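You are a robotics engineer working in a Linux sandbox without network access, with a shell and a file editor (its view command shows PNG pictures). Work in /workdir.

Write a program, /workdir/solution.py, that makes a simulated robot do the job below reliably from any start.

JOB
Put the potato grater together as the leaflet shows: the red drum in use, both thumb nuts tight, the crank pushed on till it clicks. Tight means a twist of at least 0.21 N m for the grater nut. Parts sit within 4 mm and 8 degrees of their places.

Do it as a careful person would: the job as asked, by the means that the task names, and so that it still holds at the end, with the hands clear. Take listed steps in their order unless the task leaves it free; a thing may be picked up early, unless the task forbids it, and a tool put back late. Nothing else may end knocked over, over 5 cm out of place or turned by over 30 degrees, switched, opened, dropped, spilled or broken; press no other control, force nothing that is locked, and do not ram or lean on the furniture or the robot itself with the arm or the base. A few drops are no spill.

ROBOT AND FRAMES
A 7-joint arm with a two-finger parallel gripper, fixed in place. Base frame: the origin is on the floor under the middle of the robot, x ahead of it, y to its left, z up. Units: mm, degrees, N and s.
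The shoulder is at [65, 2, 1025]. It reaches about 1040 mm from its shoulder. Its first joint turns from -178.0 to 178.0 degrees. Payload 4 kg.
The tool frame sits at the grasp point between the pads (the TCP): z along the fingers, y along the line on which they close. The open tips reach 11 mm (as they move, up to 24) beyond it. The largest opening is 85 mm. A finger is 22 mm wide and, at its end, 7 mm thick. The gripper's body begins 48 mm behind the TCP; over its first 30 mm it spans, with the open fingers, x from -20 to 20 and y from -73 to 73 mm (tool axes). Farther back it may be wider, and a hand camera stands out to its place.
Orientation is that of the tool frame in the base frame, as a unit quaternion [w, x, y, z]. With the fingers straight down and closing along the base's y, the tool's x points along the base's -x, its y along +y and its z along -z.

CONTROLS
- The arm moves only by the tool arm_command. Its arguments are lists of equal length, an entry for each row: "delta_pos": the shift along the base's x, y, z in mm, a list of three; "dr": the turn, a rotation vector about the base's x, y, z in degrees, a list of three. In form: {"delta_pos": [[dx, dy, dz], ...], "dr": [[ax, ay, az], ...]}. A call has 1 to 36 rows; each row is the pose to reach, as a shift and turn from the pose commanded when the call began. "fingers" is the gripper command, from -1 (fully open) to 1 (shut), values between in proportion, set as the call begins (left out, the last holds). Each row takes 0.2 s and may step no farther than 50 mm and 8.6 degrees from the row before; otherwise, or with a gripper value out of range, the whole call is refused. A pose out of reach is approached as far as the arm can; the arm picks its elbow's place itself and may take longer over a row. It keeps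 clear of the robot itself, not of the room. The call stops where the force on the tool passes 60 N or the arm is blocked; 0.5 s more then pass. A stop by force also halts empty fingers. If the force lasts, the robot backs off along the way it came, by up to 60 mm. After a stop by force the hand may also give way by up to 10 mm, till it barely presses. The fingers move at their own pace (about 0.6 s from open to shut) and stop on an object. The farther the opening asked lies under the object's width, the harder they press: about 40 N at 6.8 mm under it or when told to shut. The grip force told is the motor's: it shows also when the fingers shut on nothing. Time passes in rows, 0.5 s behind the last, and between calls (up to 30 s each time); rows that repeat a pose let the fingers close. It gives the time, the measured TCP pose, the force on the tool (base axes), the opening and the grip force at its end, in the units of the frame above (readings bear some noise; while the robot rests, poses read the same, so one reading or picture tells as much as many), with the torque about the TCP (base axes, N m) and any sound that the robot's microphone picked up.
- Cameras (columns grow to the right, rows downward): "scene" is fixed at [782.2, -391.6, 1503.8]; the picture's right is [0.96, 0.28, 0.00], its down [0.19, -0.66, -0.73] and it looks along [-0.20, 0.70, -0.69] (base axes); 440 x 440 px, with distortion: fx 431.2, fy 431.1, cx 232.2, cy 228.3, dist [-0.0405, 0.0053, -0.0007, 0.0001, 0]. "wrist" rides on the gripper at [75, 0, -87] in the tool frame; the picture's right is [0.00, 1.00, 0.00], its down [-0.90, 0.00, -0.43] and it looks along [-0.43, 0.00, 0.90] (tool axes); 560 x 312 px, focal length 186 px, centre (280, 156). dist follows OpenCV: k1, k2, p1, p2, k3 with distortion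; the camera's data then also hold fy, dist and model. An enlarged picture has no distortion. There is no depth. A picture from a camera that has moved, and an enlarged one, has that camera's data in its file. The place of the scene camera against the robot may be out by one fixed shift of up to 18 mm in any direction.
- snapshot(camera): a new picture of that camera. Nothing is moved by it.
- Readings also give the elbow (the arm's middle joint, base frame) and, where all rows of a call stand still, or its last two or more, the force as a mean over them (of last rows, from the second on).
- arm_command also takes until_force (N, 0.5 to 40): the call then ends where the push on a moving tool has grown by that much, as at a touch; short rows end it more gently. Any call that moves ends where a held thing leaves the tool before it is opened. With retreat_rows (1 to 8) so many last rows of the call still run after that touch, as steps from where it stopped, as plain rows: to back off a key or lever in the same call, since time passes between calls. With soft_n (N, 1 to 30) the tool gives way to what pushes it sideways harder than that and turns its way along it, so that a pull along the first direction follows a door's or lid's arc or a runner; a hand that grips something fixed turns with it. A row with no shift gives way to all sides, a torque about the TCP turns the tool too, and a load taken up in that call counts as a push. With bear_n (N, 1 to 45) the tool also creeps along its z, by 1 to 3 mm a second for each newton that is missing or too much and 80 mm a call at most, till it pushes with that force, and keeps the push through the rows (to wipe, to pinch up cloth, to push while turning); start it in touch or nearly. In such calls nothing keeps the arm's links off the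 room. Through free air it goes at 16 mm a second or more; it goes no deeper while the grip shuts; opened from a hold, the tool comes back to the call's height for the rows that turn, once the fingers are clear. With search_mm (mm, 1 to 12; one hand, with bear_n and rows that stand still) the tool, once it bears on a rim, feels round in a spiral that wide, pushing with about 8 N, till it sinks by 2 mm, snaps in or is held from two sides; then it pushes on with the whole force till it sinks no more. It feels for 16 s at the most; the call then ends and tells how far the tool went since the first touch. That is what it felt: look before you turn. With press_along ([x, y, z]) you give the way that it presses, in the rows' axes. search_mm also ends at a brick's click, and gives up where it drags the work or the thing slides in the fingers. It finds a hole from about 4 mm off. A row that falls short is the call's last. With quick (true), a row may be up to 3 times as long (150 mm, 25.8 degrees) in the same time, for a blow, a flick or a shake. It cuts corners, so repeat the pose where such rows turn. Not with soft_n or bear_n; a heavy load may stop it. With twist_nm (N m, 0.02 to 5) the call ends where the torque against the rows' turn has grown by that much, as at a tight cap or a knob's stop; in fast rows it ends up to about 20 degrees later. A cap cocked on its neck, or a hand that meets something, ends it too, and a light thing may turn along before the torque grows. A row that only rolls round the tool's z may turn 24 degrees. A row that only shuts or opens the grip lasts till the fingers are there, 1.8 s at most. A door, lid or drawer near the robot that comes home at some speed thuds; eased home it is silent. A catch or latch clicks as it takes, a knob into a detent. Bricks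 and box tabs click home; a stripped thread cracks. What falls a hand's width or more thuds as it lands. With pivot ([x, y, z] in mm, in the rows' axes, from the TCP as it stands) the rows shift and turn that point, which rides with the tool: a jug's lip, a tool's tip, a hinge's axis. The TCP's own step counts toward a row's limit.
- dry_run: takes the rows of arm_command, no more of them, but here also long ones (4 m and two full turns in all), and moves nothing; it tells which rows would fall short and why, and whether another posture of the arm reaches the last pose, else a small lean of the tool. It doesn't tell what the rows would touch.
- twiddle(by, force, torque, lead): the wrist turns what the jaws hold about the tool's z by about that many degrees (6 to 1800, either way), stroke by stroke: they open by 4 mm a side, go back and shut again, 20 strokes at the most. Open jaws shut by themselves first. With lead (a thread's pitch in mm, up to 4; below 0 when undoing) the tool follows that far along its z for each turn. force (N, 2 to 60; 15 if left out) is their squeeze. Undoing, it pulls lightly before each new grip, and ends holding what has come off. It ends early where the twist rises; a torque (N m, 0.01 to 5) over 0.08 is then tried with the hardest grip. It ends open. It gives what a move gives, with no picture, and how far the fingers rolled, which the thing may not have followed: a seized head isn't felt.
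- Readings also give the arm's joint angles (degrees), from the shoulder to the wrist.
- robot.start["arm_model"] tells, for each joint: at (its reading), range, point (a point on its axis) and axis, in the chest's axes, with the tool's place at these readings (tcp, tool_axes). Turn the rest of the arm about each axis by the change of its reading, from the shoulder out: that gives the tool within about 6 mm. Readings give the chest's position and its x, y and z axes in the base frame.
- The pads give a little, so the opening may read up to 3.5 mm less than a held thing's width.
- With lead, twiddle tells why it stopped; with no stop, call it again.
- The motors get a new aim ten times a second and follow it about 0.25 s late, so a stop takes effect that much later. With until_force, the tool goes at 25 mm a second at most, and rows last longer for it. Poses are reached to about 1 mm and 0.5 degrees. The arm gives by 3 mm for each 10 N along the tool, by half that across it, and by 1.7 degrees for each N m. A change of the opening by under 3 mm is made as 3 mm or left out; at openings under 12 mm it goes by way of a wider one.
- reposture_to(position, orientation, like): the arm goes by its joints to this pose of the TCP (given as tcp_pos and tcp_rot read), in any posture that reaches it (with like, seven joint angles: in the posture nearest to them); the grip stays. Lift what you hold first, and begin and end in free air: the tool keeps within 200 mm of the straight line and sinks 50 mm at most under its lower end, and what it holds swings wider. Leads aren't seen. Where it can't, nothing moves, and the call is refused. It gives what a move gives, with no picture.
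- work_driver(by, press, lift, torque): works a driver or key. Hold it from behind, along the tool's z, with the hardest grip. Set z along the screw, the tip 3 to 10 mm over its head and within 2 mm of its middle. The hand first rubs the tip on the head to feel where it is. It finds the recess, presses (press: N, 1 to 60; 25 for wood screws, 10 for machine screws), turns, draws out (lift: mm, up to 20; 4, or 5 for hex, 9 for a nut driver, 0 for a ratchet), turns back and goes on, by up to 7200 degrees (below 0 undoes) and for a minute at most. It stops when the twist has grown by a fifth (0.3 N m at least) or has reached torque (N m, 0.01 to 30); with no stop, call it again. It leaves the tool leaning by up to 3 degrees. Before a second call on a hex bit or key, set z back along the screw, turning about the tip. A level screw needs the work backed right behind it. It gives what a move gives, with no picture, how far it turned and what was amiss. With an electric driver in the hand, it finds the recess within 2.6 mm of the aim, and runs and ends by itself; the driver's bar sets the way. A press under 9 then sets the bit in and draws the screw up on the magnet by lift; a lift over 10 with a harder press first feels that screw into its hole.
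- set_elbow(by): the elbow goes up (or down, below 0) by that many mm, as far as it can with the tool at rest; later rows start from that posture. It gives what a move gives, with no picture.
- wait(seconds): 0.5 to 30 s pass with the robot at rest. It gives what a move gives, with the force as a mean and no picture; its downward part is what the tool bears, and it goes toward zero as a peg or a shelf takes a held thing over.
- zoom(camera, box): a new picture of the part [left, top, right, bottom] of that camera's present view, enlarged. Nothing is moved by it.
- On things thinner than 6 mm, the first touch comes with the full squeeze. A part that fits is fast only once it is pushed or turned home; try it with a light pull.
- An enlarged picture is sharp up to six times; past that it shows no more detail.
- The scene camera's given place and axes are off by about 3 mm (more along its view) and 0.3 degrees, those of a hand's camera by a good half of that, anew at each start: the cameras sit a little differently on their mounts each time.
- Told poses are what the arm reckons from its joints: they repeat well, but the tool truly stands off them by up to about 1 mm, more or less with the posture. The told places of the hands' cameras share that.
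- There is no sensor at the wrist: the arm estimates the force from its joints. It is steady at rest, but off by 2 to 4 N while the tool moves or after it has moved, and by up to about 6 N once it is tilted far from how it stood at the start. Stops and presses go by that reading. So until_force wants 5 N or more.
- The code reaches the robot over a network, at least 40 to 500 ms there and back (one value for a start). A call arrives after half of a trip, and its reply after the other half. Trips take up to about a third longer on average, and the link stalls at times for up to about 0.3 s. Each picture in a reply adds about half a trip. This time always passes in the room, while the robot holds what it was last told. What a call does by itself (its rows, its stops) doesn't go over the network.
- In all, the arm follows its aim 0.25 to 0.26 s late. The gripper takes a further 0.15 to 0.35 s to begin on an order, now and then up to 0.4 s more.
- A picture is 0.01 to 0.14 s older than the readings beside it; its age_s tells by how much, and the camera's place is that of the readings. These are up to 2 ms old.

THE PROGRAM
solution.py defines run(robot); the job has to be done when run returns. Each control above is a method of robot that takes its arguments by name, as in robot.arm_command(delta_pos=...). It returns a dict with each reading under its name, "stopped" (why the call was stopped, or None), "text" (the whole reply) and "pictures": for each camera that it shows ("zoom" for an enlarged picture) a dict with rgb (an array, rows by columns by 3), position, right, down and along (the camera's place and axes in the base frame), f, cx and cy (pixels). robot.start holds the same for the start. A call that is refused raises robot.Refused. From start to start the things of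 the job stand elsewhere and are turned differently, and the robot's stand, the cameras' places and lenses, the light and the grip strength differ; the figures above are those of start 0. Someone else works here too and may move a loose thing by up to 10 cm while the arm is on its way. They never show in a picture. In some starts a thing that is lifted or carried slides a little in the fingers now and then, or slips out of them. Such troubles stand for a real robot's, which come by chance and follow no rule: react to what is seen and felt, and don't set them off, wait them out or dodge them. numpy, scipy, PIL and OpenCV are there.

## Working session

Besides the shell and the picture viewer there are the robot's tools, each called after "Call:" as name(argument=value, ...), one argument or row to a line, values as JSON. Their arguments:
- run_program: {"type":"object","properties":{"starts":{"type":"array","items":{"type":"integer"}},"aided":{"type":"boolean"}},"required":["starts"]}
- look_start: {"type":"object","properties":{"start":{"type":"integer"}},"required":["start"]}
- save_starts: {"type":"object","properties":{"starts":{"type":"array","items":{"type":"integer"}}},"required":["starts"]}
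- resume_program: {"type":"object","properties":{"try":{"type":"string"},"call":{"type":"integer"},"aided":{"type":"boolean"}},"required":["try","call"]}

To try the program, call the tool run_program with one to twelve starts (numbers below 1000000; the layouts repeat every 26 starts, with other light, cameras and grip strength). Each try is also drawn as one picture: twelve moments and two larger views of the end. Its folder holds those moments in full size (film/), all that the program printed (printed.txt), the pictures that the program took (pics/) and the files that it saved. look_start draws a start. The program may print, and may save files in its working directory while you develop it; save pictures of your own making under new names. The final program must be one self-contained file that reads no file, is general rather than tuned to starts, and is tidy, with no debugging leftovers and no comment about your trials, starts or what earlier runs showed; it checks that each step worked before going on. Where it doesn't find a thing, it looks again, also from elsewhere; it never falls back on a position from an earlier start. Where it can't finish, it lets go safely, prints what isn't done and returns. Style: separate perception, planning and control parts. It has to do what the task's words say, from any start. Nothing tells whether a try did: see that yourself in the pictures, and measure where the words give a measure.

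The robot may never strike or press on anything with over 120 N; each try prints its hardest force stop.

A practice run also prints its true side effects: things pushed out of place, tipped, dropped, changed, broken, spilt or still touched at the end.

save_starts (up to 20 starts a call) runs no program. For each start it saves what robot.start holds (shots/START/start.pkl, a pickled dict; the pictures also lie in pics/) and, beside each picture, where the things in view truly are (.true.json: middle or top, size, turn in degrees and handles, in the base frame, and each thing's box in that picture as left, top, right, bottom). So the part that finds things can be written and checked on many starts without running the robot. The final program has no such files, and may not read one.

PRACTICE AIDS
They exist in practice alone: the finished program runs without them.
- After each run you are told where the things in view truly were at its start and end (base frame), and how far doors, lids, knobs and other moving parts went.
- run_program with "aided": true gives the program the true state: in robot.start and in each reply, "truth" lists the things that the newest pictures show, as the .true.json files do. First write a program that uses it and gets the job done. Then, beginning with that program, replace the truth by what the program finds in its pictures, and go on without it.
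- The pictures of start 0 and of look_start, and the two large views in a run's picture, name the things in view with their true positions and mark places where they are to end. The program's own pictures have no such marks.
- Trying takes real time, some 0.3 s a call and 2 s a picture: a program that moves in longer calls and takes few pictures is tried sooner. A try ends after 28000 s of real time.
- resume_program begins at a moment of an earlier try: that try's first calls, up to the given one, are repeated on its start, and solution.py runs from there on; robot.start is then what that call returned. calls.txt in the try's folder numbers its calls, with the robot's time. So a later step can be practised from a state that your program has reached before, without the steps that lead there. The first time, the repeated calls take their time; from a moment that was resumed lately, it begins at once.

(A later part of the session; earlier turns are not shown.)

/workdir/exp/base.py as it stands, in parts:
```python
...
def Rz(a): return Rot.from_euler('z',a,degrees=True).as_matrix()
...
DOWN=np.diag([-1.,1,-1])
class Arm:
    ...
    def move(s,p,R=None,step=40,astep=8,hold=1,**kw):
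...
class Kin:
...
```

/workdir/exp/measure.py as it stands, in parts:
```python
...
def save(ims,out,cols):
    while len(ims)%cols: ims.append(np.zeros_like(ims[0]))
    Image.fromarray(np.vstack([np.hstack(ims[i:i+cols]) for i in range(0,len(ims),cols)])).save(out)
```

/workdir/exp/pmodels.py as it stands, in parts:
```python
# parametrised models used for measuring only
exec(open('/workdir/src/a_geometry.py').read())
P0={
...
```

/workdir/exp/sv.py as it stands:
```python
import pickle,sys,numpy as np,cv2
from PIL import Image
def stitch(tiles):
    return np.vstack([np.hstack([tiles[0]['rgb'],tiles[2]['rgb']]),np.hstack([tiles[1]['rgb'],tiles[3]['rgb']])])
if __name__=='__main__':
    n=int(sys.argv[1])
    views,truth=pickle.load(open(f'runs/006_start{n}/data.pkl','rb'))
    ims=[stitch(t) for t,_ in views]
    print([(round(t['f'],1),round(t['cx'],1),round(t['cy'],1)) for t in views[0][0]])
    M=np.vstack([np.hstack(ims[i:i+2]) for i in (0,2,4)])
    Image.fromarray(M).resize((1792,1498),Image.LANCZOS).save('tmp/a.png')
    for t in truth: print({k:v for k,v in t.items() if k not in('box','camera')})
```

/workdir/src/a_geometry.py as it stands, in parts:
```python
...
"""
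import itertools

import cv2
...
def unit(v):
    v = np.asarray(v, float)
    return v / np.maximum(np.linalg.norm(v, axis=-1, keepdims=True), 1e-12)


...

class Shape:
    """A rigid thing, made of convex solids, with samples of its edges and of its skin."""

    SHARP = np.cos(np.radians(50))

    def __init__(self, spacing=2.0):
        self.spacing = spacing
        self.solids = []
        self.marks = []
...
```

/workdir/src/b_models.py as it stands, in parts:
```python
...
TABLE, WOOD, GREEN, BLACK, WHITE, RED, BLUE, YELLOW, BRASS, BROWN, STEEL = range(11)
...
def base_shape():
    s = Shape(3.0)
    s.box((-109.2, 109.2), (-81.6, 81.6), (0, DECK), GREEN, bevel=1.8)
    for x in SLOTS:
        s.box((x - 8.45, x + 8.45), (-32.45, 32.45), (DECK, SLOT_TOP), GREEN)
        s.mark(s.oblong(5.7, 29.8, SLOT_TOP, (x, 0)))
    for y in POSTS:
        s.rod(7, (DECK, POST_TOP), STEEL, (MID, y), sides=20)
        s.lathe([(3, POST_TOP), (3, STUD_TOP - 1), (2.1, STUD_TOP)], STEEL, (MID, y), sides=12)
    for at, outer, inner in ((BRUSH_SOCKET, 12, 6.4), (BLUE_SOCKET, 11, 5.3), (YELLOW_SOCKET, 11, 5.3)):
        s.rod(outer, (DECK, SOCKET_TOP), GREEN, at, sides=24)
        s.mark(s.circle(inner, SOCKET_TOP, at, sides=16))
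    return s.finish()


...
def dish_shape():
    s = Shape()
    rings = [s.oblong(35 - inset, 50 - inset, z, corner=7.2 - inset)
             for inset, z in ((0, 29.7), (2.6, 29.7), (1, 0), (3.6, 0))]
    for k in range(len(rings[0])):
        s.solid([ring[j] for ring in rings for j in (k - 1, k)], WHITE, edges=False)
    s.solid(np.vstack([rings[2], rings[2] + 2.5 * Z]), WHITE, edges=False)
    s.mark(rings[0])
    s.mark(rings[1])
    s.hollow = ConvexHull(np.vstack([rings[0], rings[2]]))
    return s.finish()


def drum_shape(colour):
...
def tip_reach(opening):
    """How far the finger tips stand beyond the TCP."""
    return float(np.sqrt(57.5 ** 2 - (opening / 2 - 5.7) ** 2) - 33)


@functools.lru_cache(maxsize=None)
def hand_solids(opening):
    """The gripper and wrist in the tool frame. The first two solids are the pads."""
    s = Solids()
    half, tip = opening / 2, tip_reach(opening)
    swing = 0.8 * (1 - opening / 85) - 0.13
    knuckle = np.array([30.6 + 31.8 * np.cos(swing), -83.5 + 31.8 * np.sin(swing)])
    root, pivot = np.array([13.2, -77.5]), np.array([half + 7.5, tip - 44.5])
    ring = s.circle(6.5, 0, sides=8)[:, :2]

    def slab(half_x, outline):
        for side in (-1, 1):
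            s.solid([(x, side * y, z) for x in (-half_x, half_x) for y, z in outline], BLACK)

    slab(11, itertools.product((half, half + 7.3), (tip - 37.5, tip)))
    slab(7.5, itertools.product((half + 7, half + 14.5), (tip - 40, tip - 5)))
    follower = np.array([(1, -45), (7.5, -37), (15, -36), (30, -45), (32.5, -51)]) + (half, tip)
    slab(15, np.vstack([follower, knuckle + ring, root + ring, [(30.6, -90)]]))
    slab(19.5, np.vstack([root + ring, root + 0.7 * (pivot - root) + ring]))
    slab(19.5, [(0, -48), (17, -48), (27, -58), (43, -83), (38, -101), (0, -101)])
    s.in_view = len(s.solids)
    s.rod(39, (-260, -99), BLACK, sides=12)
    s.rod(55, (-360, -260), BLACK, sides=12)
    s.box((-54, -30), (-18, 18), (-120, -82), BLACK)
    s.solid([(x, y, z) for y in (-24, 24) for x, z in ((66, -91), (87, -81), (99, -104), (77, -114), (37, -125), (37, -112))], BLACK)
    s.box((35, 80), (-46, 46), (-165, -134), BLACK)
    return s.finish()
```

View /workdir/tmp/a.png

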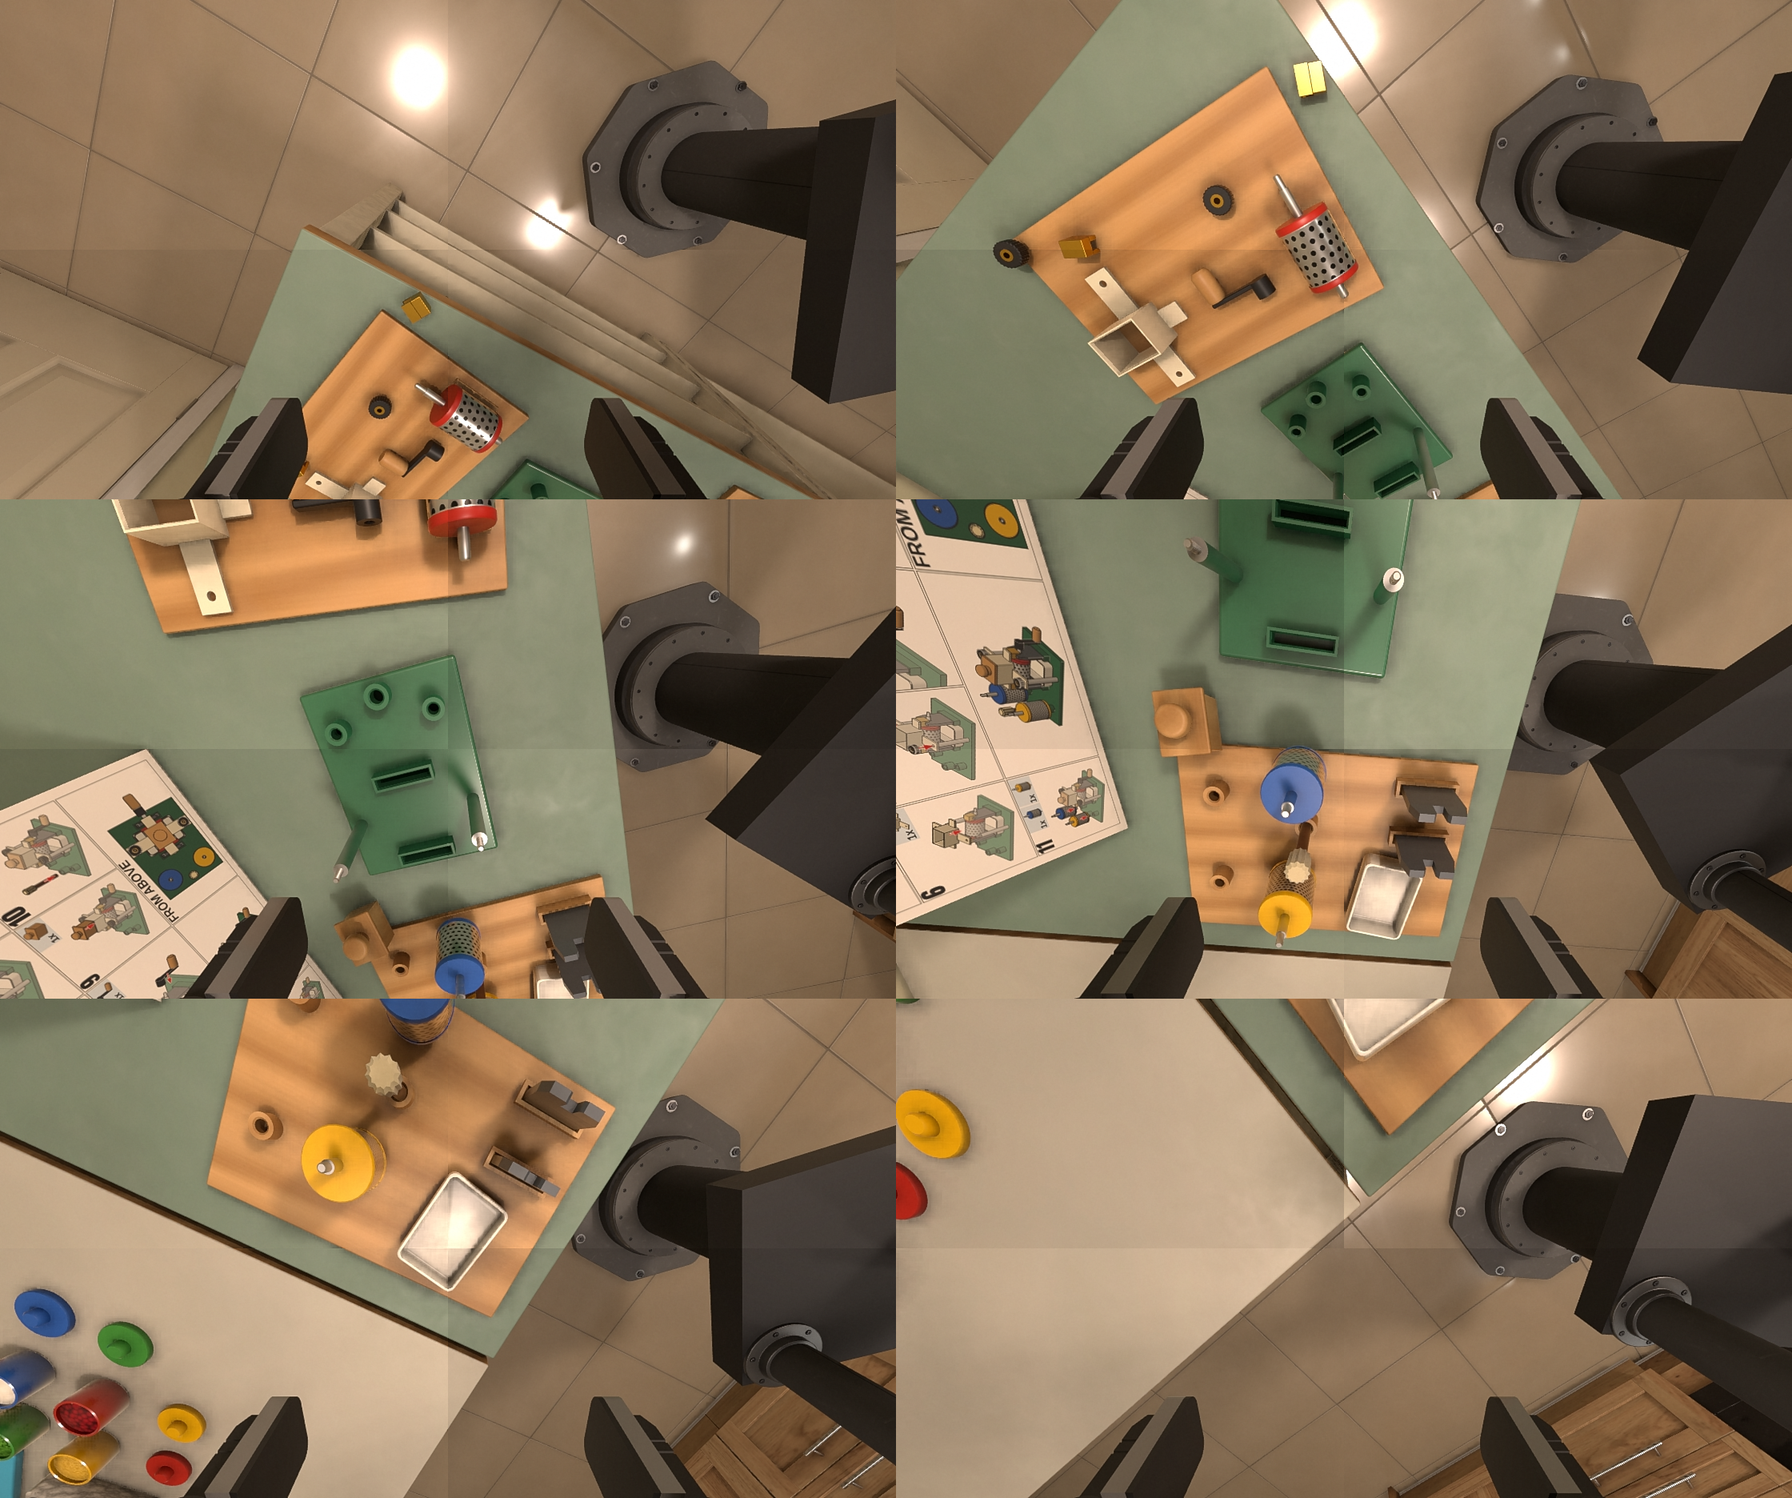

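```bash
cd /workdir && cp exp/base.py solution.py && cat >> solution.py <<'EOF'
def run(robot):
    a=Arm(robot);K=Kin(robot.start)
    b=[t for t in robot.start['truth'] if t['name']=='grater base'][0]
    c=np.array(b['centre']);c[2]=740;B=Rz(b['yaw'])
    az=np.degrees(np.arctan2(c[1],c[0]-65))
    yaw=min([b['yaw']+90,b['yaw']-90],key=lambda y:abs((y-az+180)%360-180))
    R=Rz(yaw)@DOWN
    a.move(c+B@[150,0,300],R,fingers=1)
    a.move(c+B@[150,0,50],R)
    a.move(c+B@[118,0,48],R,hold=3)
    for f in (10,10,15):
        r=a.move(a.p+B@[-22,0,0],step=1,until_force=f)
        print(r['text'][:400]); a.p=np.array(r['tcp_pos'])
    a.move(c+B@[150,0,50],R)
    a.move(c+B@[150,0,300],R)
EOF
python3 -c "
import json
for t in json.load(open('shots/1/pics/000_scene.true.json'))['things'][:2]: print(t)"
```

```text
{'name': 'grater base', 'centre': [385.0, -168.0, 807.0], 'size': [220.0, 164.0, 135.0], 'yaw': 108.0, 'tilt': 0, 'foot_top_z': [740.0, 875.0], 'box': [223, 208, 315, 300]}
{'name': 'side plate', 'centre': [352.0, 94.0, 794.0], 'size': [8.0, 56.0, 89.0], 'yaw': -80.0, 'tilt': 0, 'foot_top_z': [750.0, 839.0], 'box': [193, 310, 218, 340]}
```

Call:
run_program(
  starts=[1],
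  aided=true,
)

```text
start 1: the program ran to its end; ended at 20 s after 8 calls; force stops 0; side effects: none; picture: runs/007_start1/film.png
truly, at the start (base frame, mm): grater base middle [385.0, -168.0, 807.0], turned 108.0 degrees; side plate middle [352.0, 94.0, 794.0], turned -80.0 degrees; bearing block middle [312.0, -570.0, 762.0], turned -46.0 degrees; fine drum middle [588.0, 143.0, 818.0], turned 89.0 degrees; side plate middle [362.0, 35.0, 794.0], turned -80.0 degrees; bearing block middle [459.0, -486.0, 762.0], turned -115.0 degrees; medium drum middle [557.0, 53.0, 818.0], turned -58.0 degrees; catch dish middle [345.0, 190.0, 765.0], turned -80.0 degrees; coarse drum middle [328.0, -430.0, 778.0], turned 180.0 degrees; feed chute middle [571.0, -514.0, 774.0], turned 162.0 degrees; potato pusher middle [465.0, 186.0, 788.0], turned -96.0 degrees; drum brush middle [482.0, 107.0, 810.0], turned -80.0 degrees; grater nut middle [374.0, -590.0, 752.0], turned 9.0 degrees; grater nut middle [458.0, -591.0, 751.0], turned 172.0 degrees; grater crank middle [431.0, -429.0, 761.0], turned 0.0 degrees; parts board middle [455.0, -460.0, 747.0], turned -90.0 degrees
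truly, at the end (base frame, mm): grater base middle [385.0, -168.0, 807.0], turned 108.0 degrees; side plate middle [352.0, 94.0, 794.0], turned -80.0 degrees; bearing block middle [312.0, -570.0, 762.0], turned -46.0 degrees; fine drum middle [588.0, 143.0, 818.0], turned 89.0 degrees; side plate middle [362.0, 35.0, 794.0], turned -80.0 degrees; bearing block middle [459.0, -486.0, 762.0], turned -115.0 degrees; medium drum middle [557.0, 53.0, 818.0], turned -58.0 degrees; catch dish middle [345.0, 190.0, 765.0], turned -80.0 degrees; coarse drum middle [328.0, -430.0, 778.0], turned 180.0 degrees; feed chute middle [571.0, -514.0, 774.0], turned 162.0 degrees; potato pusher middle [465.0, 186.0, 788.0], turned -96.0 degrees; drum brush middle [482.0, 107.0, 810.0], turned -80.0 degrees; grater nut middle [374.0, -590.0, 752.0], turned 9.0 degrees; grater nut middle [458.0, -591.0, 751.0], turned 172.0 degrees; grater crank middle [431.0, -429.0, 761.0], turned 0.0 degrees; socket board middle [455.0, 143.0, 757.0], turned -80.0 degrees
348.5 -55.8 788. ] err [-0.2  0.3 -0.3] ang 0.17 None [-14.1, 28.1, -3.8, 134.0, 5.6, 18.1, -156.7] F [-0.8, 0.4, -0.8] w 0.0 [] 2.1 t 7.0
move [355.3 -76.7 788. ] err [-3.9 10.7  0.1] ang 0.6 stopped in row 17: the force on the tool changed by as much as was asked; the commanded pose now lies on the row's line, as far along as the tool got [-15.1, 28.4, -2.2, 132.8, 2.0, 19.2, -150.5] F [-0.9, 0.9, 0.7] w 0.0 [] 5.7 t 11.2
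time_s: 11.2
tcp_pos: [351.4, -66.0, 788.1]
tcp_rot: [-0.002, -0.159, 0.987, 0.004]
contact_force: [-0.9, 0.9, 0.7]
torque: [0.26, 0.06, 0.22]
width: 0.0
finger_force: 31.5
joint angles: [-15.1, 28.4, -2.2, 132.8, 2.0, 19.2, -150.5]
elbow: [252.2, -57.1, 1394.9]
joints allow a turn about the tool's z of: [100.0, -360.0]
chest position: [-0.0, 0.0, 1024.8]
chest axes: [[1.0, 0.0, 0.0], [0.0, 1.0, 0
move [358.2 -86.9 788.1] err [-6.7 20.9  0.2] ang 0.48 stopped in row 7: the force on the tool changed by as much as was asked; the commanded pose now lies on the row's line, as far along as the tool got [-15.0, 28.3, -2.1, 132.9, 1.8, 19.0, -150.3] F [-1.1, 0.0, 0.3] w 0.0 [] 3.7 t 13.4
time_s: 13.4
tcp_pos: [351.5, -66.0, 788.3]
tcp_rot: [-0.001, -0.157, 0.988, 0.004]
contact_force: [-1.1, 0.0, 0.3]
torque: [0.45, 0.04, 0.24]
width: 0.0
finger_force: 30.8
joint angles: [-15.0, 28.3, -2.1, 132.9, 1.8, 19.0, -150.3]
elbow: [251.0, -57.0, 1394.9]
joints allow a turn about the tool's z of: [100.0, -360.0]
chest position: [-0.0, 0.0, 1024.8]
chest axes: [[1.0, 0.0, 0.0], [0.0, 1.0, 0
move [358.3 -86.9 788.3] err [-6.3 20.8  0.4] ang 0.8 stopped in row 8: the force on the tool changed by as much as was asked; the commanded pose now lies on the row's line, as far along as the tool got [-15.2, 28.2, -2.2, 133.1, 1.6, 18.8, -149.7] F [-1.5, 0.3, -0.1] w 0.0 [] 3.7 t 15.7
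time_s: 15.7
tcp_pos: [352.0, -66.1, 788.7]
tcp_rot: [0.001, -0.162, 0.987, 0.004]
contact_force: [-1.5, 0.3, -0.1]
torque: [0.44, -0.06, 0.25]
width: 0.0
finger_force: 30.6
joint angles: [-15.2, 28.2, -2.2, 133.1, 1.6, 18.8, -149.7]
elbow: [249.9, -57.0, 1396.0]
joints allow a turn about the tool's z of: [100.0, -360.0]
chest position: [-0.0, 0.0, 1024.8]
chest axes: [[1.0, 0.0, 0.0], [0.0, 1.0, 
move [338.6 -25.3 790. ] err [-0.4 -0.2 -0.5] ang 0.3 None [-4.9, 26.8, 0.5, 136.7, -0.1, 16.5, -156.4] F [-1.7, 0.4, -1.9] w 0.0 [] 1.8 t 17.1
move [ 338.6  -25.3 1040. ] err [-0.5  0.  -0.6] ang 0.24 None [-2.7, -2.9, 2.5, 110.7, 0.3, 72.1, -156.8] F [-0.3, 0.4, -0.7] w 0.0 [] 2.9 t 19.4
```

```bash
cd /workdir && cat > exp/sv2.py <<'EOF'
import pickle,sys,numpy as np,cv2
from PIL import Image
sys.path.insert(0,'exp')
from sv import stitch
ims=[]
for n in range(1,12):
    views,truth=pickle.load(open(f'runs/006_start{n}/data.pkl','rb'))
    for k in (1,3):
        im=cv2.resize(stitch(views[k][0]),(500,279),interpolation=cv2.INTER_AREA)
        cv2.putText(im,f'{n}.{k}',(3,18),0,.6,(255,255,255),2);ims.append(im)
while len(ims)%4: ims.append(ims[0]*0)
Image.fromarray(np.vstack([np.hstack(ims[i:i+4]) for i in range(0,len(ims),4)])).save('tmp/a.png')
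EOF
python3 exp/sv2.py
```

```text
(no output)
```

View /workdir/tmp/a.png

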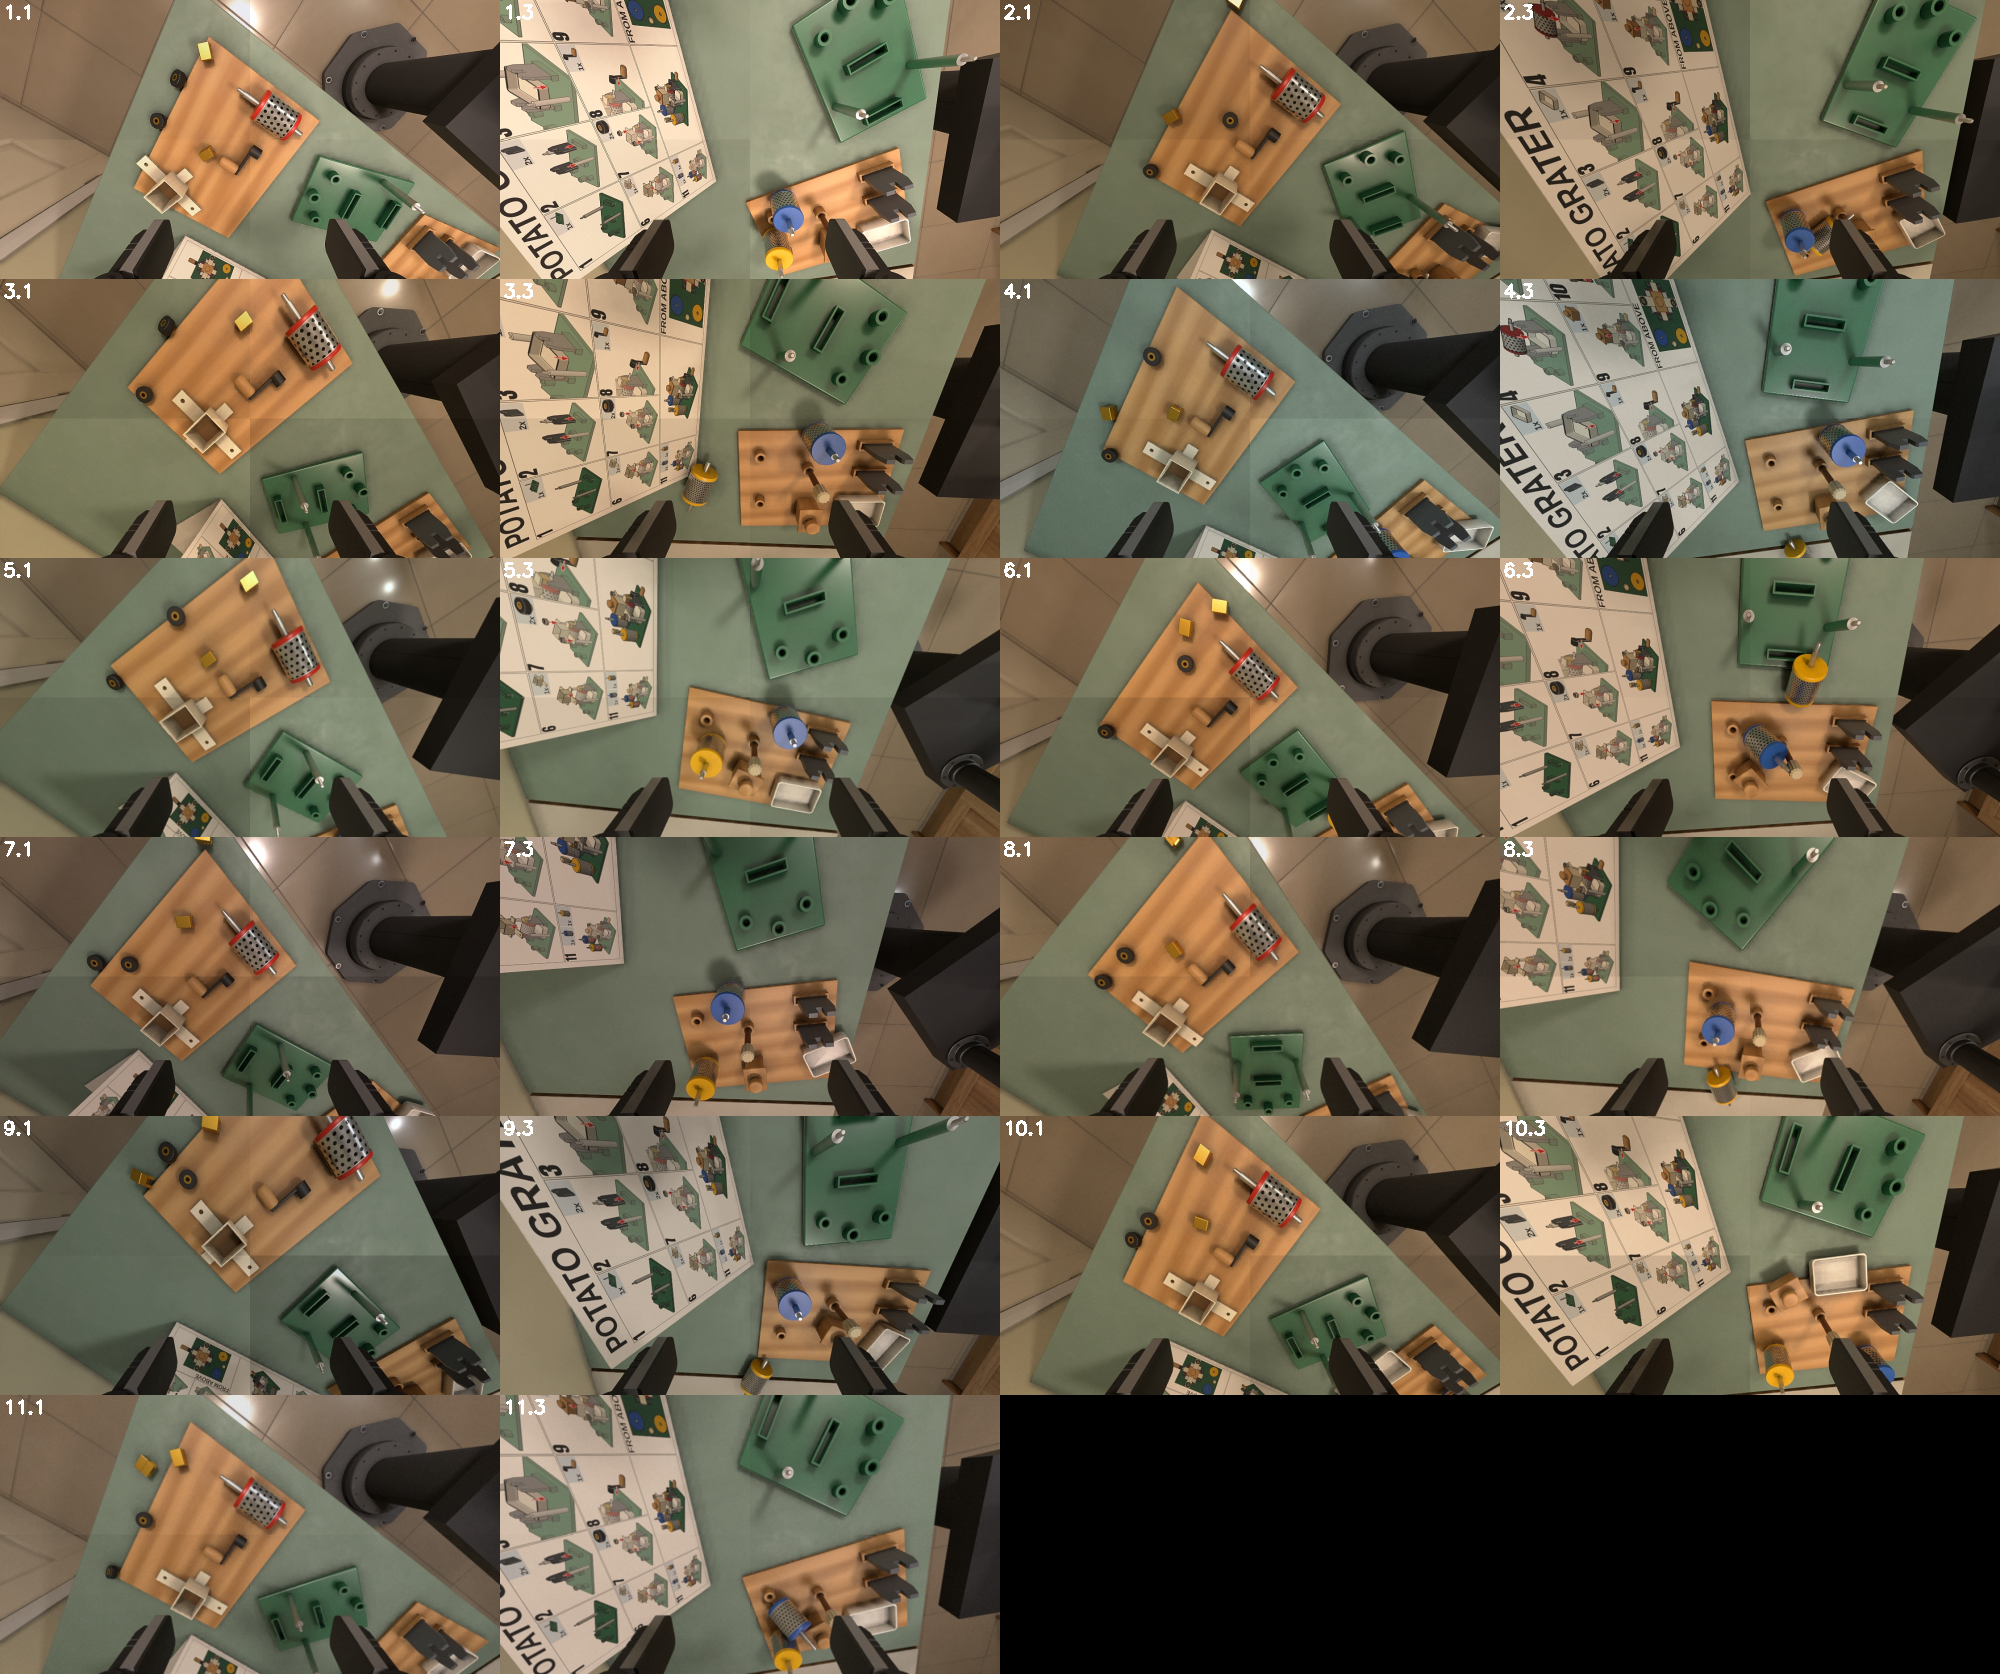

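```bash
cd /workdir && cat > exp/sv3.py <<'EOF'
import pickle,numpy as np
for n in (0,4,9):
    views,truth=pickle.load(open(f'runs/006_start{n}/data.pkl','rb'))
    for t,_ in views[1:4]:
        a=[x['rgb'].astype(float)+1 for x in t]
        print(n,[round(x.mean()) for x in a],np.median(a[1][0]/a[0][-1],0).round(2),np.median(a[3][0]/a[2][-1],0).round(2),np.median(a[2][:,0]/a[0][:,-1],0).round(2))
print({k:v for k,v in t[0].items() if k!='rgb'})
s=pickle.load(open('shots/0/start.pkl','rb'));print(s['arm_model']);print({k:v for k,v in s['pictures']['scene'].items() if k!='rgb'})
EOF
python3 exp/sv3.py
```

```text
0 [134, 110, 103, 96] [0.91 0.92 0.91] [0.99 0.99 0.98] [1. 1. 1.]
0 [129, 127, 96, 97] [0.91 0.91 0.92] [1.07 1.07 1.07] [0.88 0.88 0.88]
0 [121, 141, 115, 93] [1.07 1.07 1.07] [0.89 0.88 0.88] [1.16 1.16 1.16]
4 [106, 102, 82, 104] [0.96 0.96 0.96] [1.09 1.1  1.1 ] [0.95 0.96 0.96]
4 [97, 123, 116, 92] [1.07 1.07 1.07] [0.81 0.82 0.81] [1.23 1.24 1.24]
4 [132, 136, 94, 91] [0.98 0.99 0.99] [0.93 0.93 0.93] [1. 1. 1.]
9 [89, 92, 96, 75] [1.03 1.03 1.04] [0.84 0.84 0.83] [1.04 1.04 1.04]
9 [98, 133, 104, 81] [1.06 1.06 1.07] [0.85 0.85 0.85] [1.05 1.05 1.05]
9 [127, 120, 90, 82] [0.99 0.99 0.99] [0.97 0.97 0.97] [0.96 0.96 0.96]
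{'position': array([ 608.7,  -40.2, 1178.1]), 'right': array([-9.981e-01, -6.270e-02,  9.000e-04]), 'down': array([-0.0562,  0.9003,  0.4317]), 'along': array([-0.0279,  0.4307, -0.902 ]), 'f': 497.4, 'cx': 560.0, 'cy': 416.0, 'age_s': 0.025}
{'at': [117.13, -42.19, 77.42, 96.32, 41.04, 93.67, 139.33], 'range': [[-175.0, 175.0], [-126.0, 126.0], [-175.0, 175.0], [2.0, 145.0], [-175.0, 175.0], [-117.0, 117.0], [-175.0, 175.0]], 'point': [[60.0, 0.0, -128.4], [64.8, 2.5, 0.0], [134.9, -120.4, 155.9], [196.0, -242.7, 315.9], [350.3, -103.5, 333.4], [430.3, -34.5, 340.2], [430.2, -34.3, 172.7]], 'axis': [[0.0, 0.0, 1.0], [-0.89, -0.456, 0.0], [-0.3062, 0.5977, -0.7409], [-0.5235, 0.5443, 0.6555], [-0.7565, -0.6508, -0.0638], [-0.6522, 0.7581, 0.0003], [0.0004, 0.0, 1.0]], 'slides': [False, False, False, False, False, False, False], 'tcp': [430.1, -34.3, 30.7], 'tool_axes': [[-1.0, -0.0006, 0.0004], [-0.0006, 1.0, 0.0], [-0.0004, 0.0, -1.0]]}
{'position': array([ 782.2, -391.6, 1503.8]), 'right': array([0.96, 0.28, 0.  ]), 'down': array([ 0.1922, -0.6592, -0.727 ]), 'along': array([-0.2036,  0.6979, -0.6866]), 'f': 431.2, 'cx': 232.2, 'cy': 228.3, 'fy': 431.1, 'dist': array([-0.0405,  0.0053, -0.0007,  0.0001,  0.    ]), 'model': 'radial', 'age_s': 0.093}
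```

```bash
cd /workdir && python3 - <<'EOF'
s=open('src/a_geometry.py').read()
s=s[:s.index('class Shape:')].replace('import itertools\n','import functools\nimport itertools\n')
s+='''def spread_directions(count):
    """Directions spread evenly over the sphere."""
    k = np.arange(count) + 0.5
    height, around = 1 - 2 * k / count, np.pi * (3 - np.sqrt(5)) * k
    return np.c_[np.sqrt(1 - height ** 2)[:, None] * np.c_[np.cos(around), np.sin(around)], height]


def circle(radius, z, at=(0, 0), sides=32):
    a = np.linspace(0, 2 * np.pi, sides, endpoint=False)
    r = radius * (1 + 3.3 / sides ** 2)
    return np.c_[at[0] + r * np.cos(a), at[1] + r * np.sin(a), np.full(sides, float(z))]


def oblong(half_x, half_y, z, at=(0, 0), corner=0.0):
    points = []
    for k, (sx, sy) in enumerate(((1, 1), (-1, 1), (-1, -1), (1, -1))):
        for a in np.radians(90 * k + (np.linspace(0, 90, 5) if corner else np.zeros(1))):
            points.append((at[0] + sx * (half_x - corner) + corner * np.cos(a),
                           at[1] + sy * (half_y - corner) + corner * np.sin(a), z))
    return np.array(points)


class Solids:
    """A rigid body made of convex solids."""

    def __init__(self):
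        self.hulls, self.colours, self.edged = [], [], []

    def solid(self, corners, colour=0, edges=True):
        self.hulls.append(ConvexHull(np.asarray(corners, float)))
        self.colours.append(colour)
        self.edged.append(edges)

    def box(self, x, y, z, colour=0, bevel=0.0):
        corners = np.array(list(itertools.product(x, y, z)), float)
        if bevel:
            inward = np.sign(corners.mean(0) - corners) * bevel
            corners = np.vstack([corners + inward * (1 - axis) for axis in (X, Y, Z)])
        self.solid(corners, colour)

    def lathe(self, profile, colour=0, at=(0, 0), sides=32, edges=True):
        """A convex solid of revolution about z; profile lists (radius, z)."""
        self.solid(np.vstack([circle(r, z, at, sides) for r, z in profile]), colour, edges)

    def rod(self, radius, z, colour=0, at=(0, 0), sides=32, edges=True):
        self.lathe([(radius, z[0]), (radius, z[1])], colour, at, sides, edges)

    def finish(self):
        planes = [np.unique(hull.equations.round(6) + 0.0, axis=0) for hull in self.hulls]
        self.planes = np.vstack(planes)
        self.firsts = np.cumsum([0] + [len(p) for p in planes[:-1]])
        self.vertices = np.vstack([hull.points[hull.vertices] for hull in self.hulls])
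        self.corners = self.vertices[ConvexHull(self.vertices).vertices]
        self.low, self.high = self.corners.min(0), self.corners.max(0)
        self.middle = (self.low + self.high) / 2
        self.radius = np.linalg.norm(self.corners - self.middle, axis=1).max()
        return self

    def gaps(self, points):
        """How far each point lies outside each solid (below 0: inside)."""
        return np.maximum.reduceat(points @ self.planes[:, :3].T + self.planes[:, 3], self.firsts, axis=1)

    def gap(self, points):
        return self.gaps(points).min(1)

    def hides(self, points, eye, slack=0.0):
        """Which of the points this body hides from the eye, all in the body's frame."""
        near = points @ self.planes[:, :3].T + self.planes[:, 3] - slack
        far = self.planes[:, :3] @ eye + self.planes[:, 3] - slack
        fall = near - far
        fall[np.abs(fall) < 1e-9] = 1e-9
        crossing = near / fall
        enter = np.maximum.reduceat(np.where(fall > 0, crossing, 0), self.firsts, axis=1)
        leave = np.minimum.reduceat(np.where(fall < 0, crossing, 1), self.firsts, axis=1)
        return (np.maximum(enter, 0) < np.minimum(leave, 1)).any(1)


class Shape(Solids):
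    """A body with samples of its edges and of its skin."""

    SHARP = np.cos(np.radians(50))
    SIDES = spread_directions(200)
    SKETCH_EDGES, SKETCH_SKIN = 64, 32

    def __init__(self, spacing=2.0):
        super().__init__()
        self.spacing = spacing
        self.marks, self.shells = [], []

    def mark(self, outline, normal=Z):
        """A closed line on a face: the rim of a hole or a change of colour."""
        self.marks.append((np.asarray(outline, float), np.asarray(normal, float)))

    def shell(self, corners):
        """The outside of a hollow thing: it has edges but fills no room."""
        self.shells.append(ConvexHull(corners))

    def finish(self):
        super().finish()
        self._sample_edges()
        self._sample_skin()
        wire = np.vstack([self.vertices, self.edge_at])
        self.wire = wire[np.unique(np.round(wire / (1.3 * self.spacing)), axis=0, return_index=True)[1]]
        return self

    def _sample_edges(self):
        rows = []

        def add(a, b, left, right, sharp, owner):
            length = np.linalg.norm(b - a)
            count = max(1, round(length / self.spacing))
            rest = np.r_[unit(b - a), left, right, sharp, length / count, owner]
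            rows.append(np.c_[a + np.outer((np.arange(count) + 0.5) / count, b - a), np.tile(rest, (count, 1))])

        edged = [(hull, index) for index, hull in enumerate(self.hulls) if self.edged[index]]
        for hull, index in edged + [(hull, -1) for hull in self.shells]:
            for face, others in enumerate(hull.neighbors):
                for k, other in enumerate(others):
                    left, right = hull.equations[face, :3], hull.equations[other, :3]
                    if other > face and left @ right < 0.9999:
                        a, b = hull.points[np.delete(hull.simplices[face], k)]
                        add(a, b, left, right, left @ right < self.SHARP, index)
        for outline, normal in self.marks:
            for a, b in zip(outline, np.roll(outline, 1, axis=0)):
                add(a, b, normal, normal, True, -1)
        rows = np.vstack(rows)
        points, left, right, owner = rows[:, :3], rows[:, 6:9], rows[:, 9:12], rows[:, 14].astype(int)
        colours = np.array(self.colours)
        keep = self.gap(points) > -0.05
        for face, beyond in ((left, right), (right, left)):
            onward = unit(beyond - face * np.sum(face * beyond, axis=1, keepdims=True))
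            under = self.gaps(points + 0.3 * onward - 0.2 * face) < 0
            under[np.arange(len(points)), owner] = False
            open_above = self.gap(points + 0.3 * onward + 0.2 * face) > 0
            seam = (under & (colours[None] == colours[owner][:, None])).any(1) & open_above
            keep &= ~seam | (owner < 0)
        rows = rows[keep]
        self.edge_at, self.edge_along = rows[:, :3], rows[:, 3:6]
        self.edge_left, self.edge_right = rows[:, 6:9], rows[:, 9:12]
        self.edge_sharp, self.edge_length = rows[:, 12] > 0, rows[:, 13]

    def _sample_skin(self):
        random = np.random.default_rng(0)
        points, normals, colours = [], [], []
        for hull, colour in zip(self.hulls, self.colours):
            a, b, c = hull.points[hull.simplices].transpose(1, 0, 2)
            area = np.cumsum(np.linalg.norm(np.cross(b - a, c - a), axis=1) / 2)
            count = max(2, int(area[-1] / (1.5 * self.spacing) ** 2))
            face = np.searchsorted(area, (np.arange(count) + 0.5) / count * area[-1])
            mix = random.dirichlet((1, 1, 1), count)
            points.append(mix[:, :1] * a[face] + mix[:, 1:2] * b[face] + mix[:, 2:] * c[face])
            normals.append(hull.equations[face, :3])
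            colours.append(np.full(count, colour))
        points, normals, colours = np.vstack(points), np.vstack(normals), np.concatenate(colours)
        keep = random.permutation(np.flatnonzero(self.gap(points + 0.1 * normals) > 0))
        self.skin_at, self.skin_normal, self.skin_colour = points[keep], normals[keep], colours[keep]

    def seen_edges(self, eye, most):
        """Up to `most` points, with directions, of the edges that show from the eye, and which are outline."""
        ray = unit(eye - self.edge_at)
        left, right = np.sum(ray * self.edge_left, axis=1), np.sum(ray * self.edge_right, axis=1)
        outline = left * right < 0
        index = np.flatnonzero(outline | (self.edge_sharp & (np.minimum(left, right) > 0.1)))
        if len(index):
            slant = np.sqrt(1.001 - np.sum(ray[index] * self.edge_along[index], axis=1) ** 2)
            length = np.cumsum(self.edge_length[index] * slant)
            index = np.unique(index[np.searchsorted(length, (np.arange(most) + 0.5) / most * length[-1])])
            index = index[~self.hides(self.edge_at[index] + 0.7 * ray[index], eye, slack=-0.03)]
        return self.edge_at[index], self.edge_along[index], outline[index]

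    def seen_skin(self, eye, most):
        """Points of the skin, with their colours, spread evenly over what shows from the eye."""
        at, normal = self.skin_at[:5 * most], self.skin_normal[:5 * most]
        facing = np.sum(unit(eye - at) * normal, axis=1)
        index = np.flatnonzero(facing > (np.arange(len(at)) * 0.618) % 1)
        index = index[~self.hides(at[index] + 0.3 * normal[index], eye)]
        return at[index], self.skin_colour[index]

    @functools.cached_property
    def sketches(self):
        """For each of SIDES a fixed number of seen edge points, their directions, skin points and colours."""
        rows = []
        for side in self.SIDES:
            eye = self.middle + 450 * side
            at, along, _ = self.seen_edges(eye, 2 * self.SKETCH_EDGES)
            skin, colour = self.seen_skin(eye, 2 * self.SKETCH_SKIN)
            edges = np.linspace(0, len(at) - 1, self.SKETCH_EDGES).round().astype(int)
            spots = np.arange(self.SKETCH_SKIN) % len(skin)
            rows.append((at[edges].T, along[edges].T, skin[spots].T, colour[spots]))
        at, along, skin, colour = map(np.array, zip(*rows))
        return np.concatenate([at, skin], axis=2).astype(np.float32), along.astype(np.float32), colour
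'''
open('src/a_geometry.py','w').write(s)
m=open('src/b_models.py').read()
m=m.replace('s.oblong','oblong').replace('s.circle','circle')
m=m.replace('''    s.mark(rings[0])
    s.mark(rings[1])
    s.hollow = ConvexHull(np.vstack([rings[0], rings[2]]))
''','''    s.shell(np.vstack([rings[0], rings[2]]))
    s.mark(rings[1])
''')
m=m[:m.index('@functools.lru_cache')]+'''@functools.lru_cache(maxsize=None)
def hand_solids(opening, whole=True):
    """The gripper in the tool frame, pads first; whole adds the camera and the wrist."""
    s = Solids()
    half, tip = opening / 2, tip_reach(opening)
    swing = 0.8 * (1 - opening / 85) - 0.13
    knuckle = np.array([30.6 + 31.8 * np.cos(swing), -83.5 + 31.8 * np.sin(swing)])
    root, pivot = np.array([13.2, -77.5]), np.array([half + 7.5, tip - 44.5])
    ring = circle(6.5, 0, sides=8)[:, :2]

    def slabs(half_x, outline):
        for side in (-1, 1):
            s.solid([(x, side * y, z) for x in (-half_x, half_x) for y, z in outline])

    slabs(11, list(itertools.product((half, half + 7.3), (tip - 37.5, tip))))
    slabs(7.5, list(itertools.product((half + 7, half + 14.5), (tip - 40, tip - 5))))
    follower = np.array([(1, -45), (7.5, -37), (15, -36), (30, -45), (32.5, -51)]) + (half, tip)
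    slabs(15, np.vstack([follower, knuckle + ring, root + ring, [(30.6, -90)]]))
    slabs(19.5, np.vstack([root + ring, root + 0.7 * (pivot - root) + ring]))
    slabs(19.5, [(0, -48), (17, -48), (27, -58), (43, -83), (38, -101), (0, -101)])
    if whole:
        s.rod(39, (-260, -99), sides=12)
        s.rod(55, (-360, -260), sides=12)
        s.box((-54, -30), (-18, 18), (-120, -82))
        camera = ((66, -91), (87, -81), (99, -104), (77, -114), (37, -125), (37, -112))
        s.solid([(x, y, z) for y in (-24, 24) for x, z in camera])
        s.box((35, 80), (-46, 46), (-165, -134))
    return s.finish()
'''
open('src/b_models.py','w').write(m)
EOF
cat > build.py <<'EOF'
import sys,glob
def source(dev=()):
    parts=[open(f).read().strip('\n') for f in sorted(glob.glob('/workdir/src/*.py'))]
    parts+=[open(f).read().strip('\n') for f in dev]
    return '\n\n\n'.join(parts)+'\n'
if __name__=='__main__':
    open('/workdir/solution.py','w').write(source(sys.argv[1:]))
EOF
cat > exp/lib.py <<'EOF'
import os
os.environ['OMP_NUM_THREADS']=os.environ['OPENBLAS_NUM_THREADS']='1'
import sys,pickle,time,json
sys.path.insert(0,'/workdir')
import build
open('/workdir/tmp/_sol.py','w').write(build.source())
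exec(compile(build.source(),'/workdir/tmp/_sol.py','exec'))
cv2.setNumThreads(1)
from PIL import Image
np.set_printoptions(precision=2,suppress=True,linewidth=170)
def save(ims,out,cols):
    h=max(i.shape[0] for i in ims);w=max(i.shape[1] for i in ims)
    ims=[np.pad(i,((0,h-i.shape[0]),(0,w-i.shape[1]),(0,0))) for i in ims]
    while len(ims)%cols: ims.append(np.zeros_like(ims[0]))
    Image.fromarray(np.vstack([np.hstack(ims[i:i+cols]) for i in range(0,len(ims),cols)])).save(out)
EOF
cat > exp/t1.py <<'EOF'
exec(open('/workdir/exp/lib.py').read())
for f in (base_shape,socket_board_shape,parts_board_shape,leaflet_shape,plate_shape,dish_shape,lambda:drum_shape(RED),block_shape,chute_shape,nut_shape,crank_shape,pusher_shape,brush_shape):
    t=time.time();s=f();t1=time.time();k=s.sketches
    print(f.__name__,len(s.planes),len(s.edge_at),len(s.wire),len(s.skin_at),round(t1-t,2),round(time.time()-t1,2))
t=time.time();h=hand_solids(40);print(len(h.planes),time.time()-t)
EOF
python3 exp/t1.py
```

```text
base_shape 212 3872 2051 5019 0.06 0.13
socket_board_shape 104 2240 1045 6480 0.03 0.09
parts_board_shape 38 1512 636 6185 0.01 0.06
leaflet_shape 6 328 138 1432 0.0 0.04
plate_shape 20 364 278 1307 0.0 0.04
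dish_shape 142 774 584 3645 0.01 0.1
<lambda> 192 1280 864 2083 0.02 0.08
block_shape 46 964 514 1464 0.01 0.06
chute_shape 48 1104 762 3446 0.01 0.07
nut_shape 88 956 656 1128 0.01 0.06
crank_shape 158 1809 1200 1298 0.02 0.08
pusher_shape 228 1436 768 1944 0.02 0.09
brush_shape 84 1704 1224 1214 0.01 0.07
140 0.002565145492553711
```

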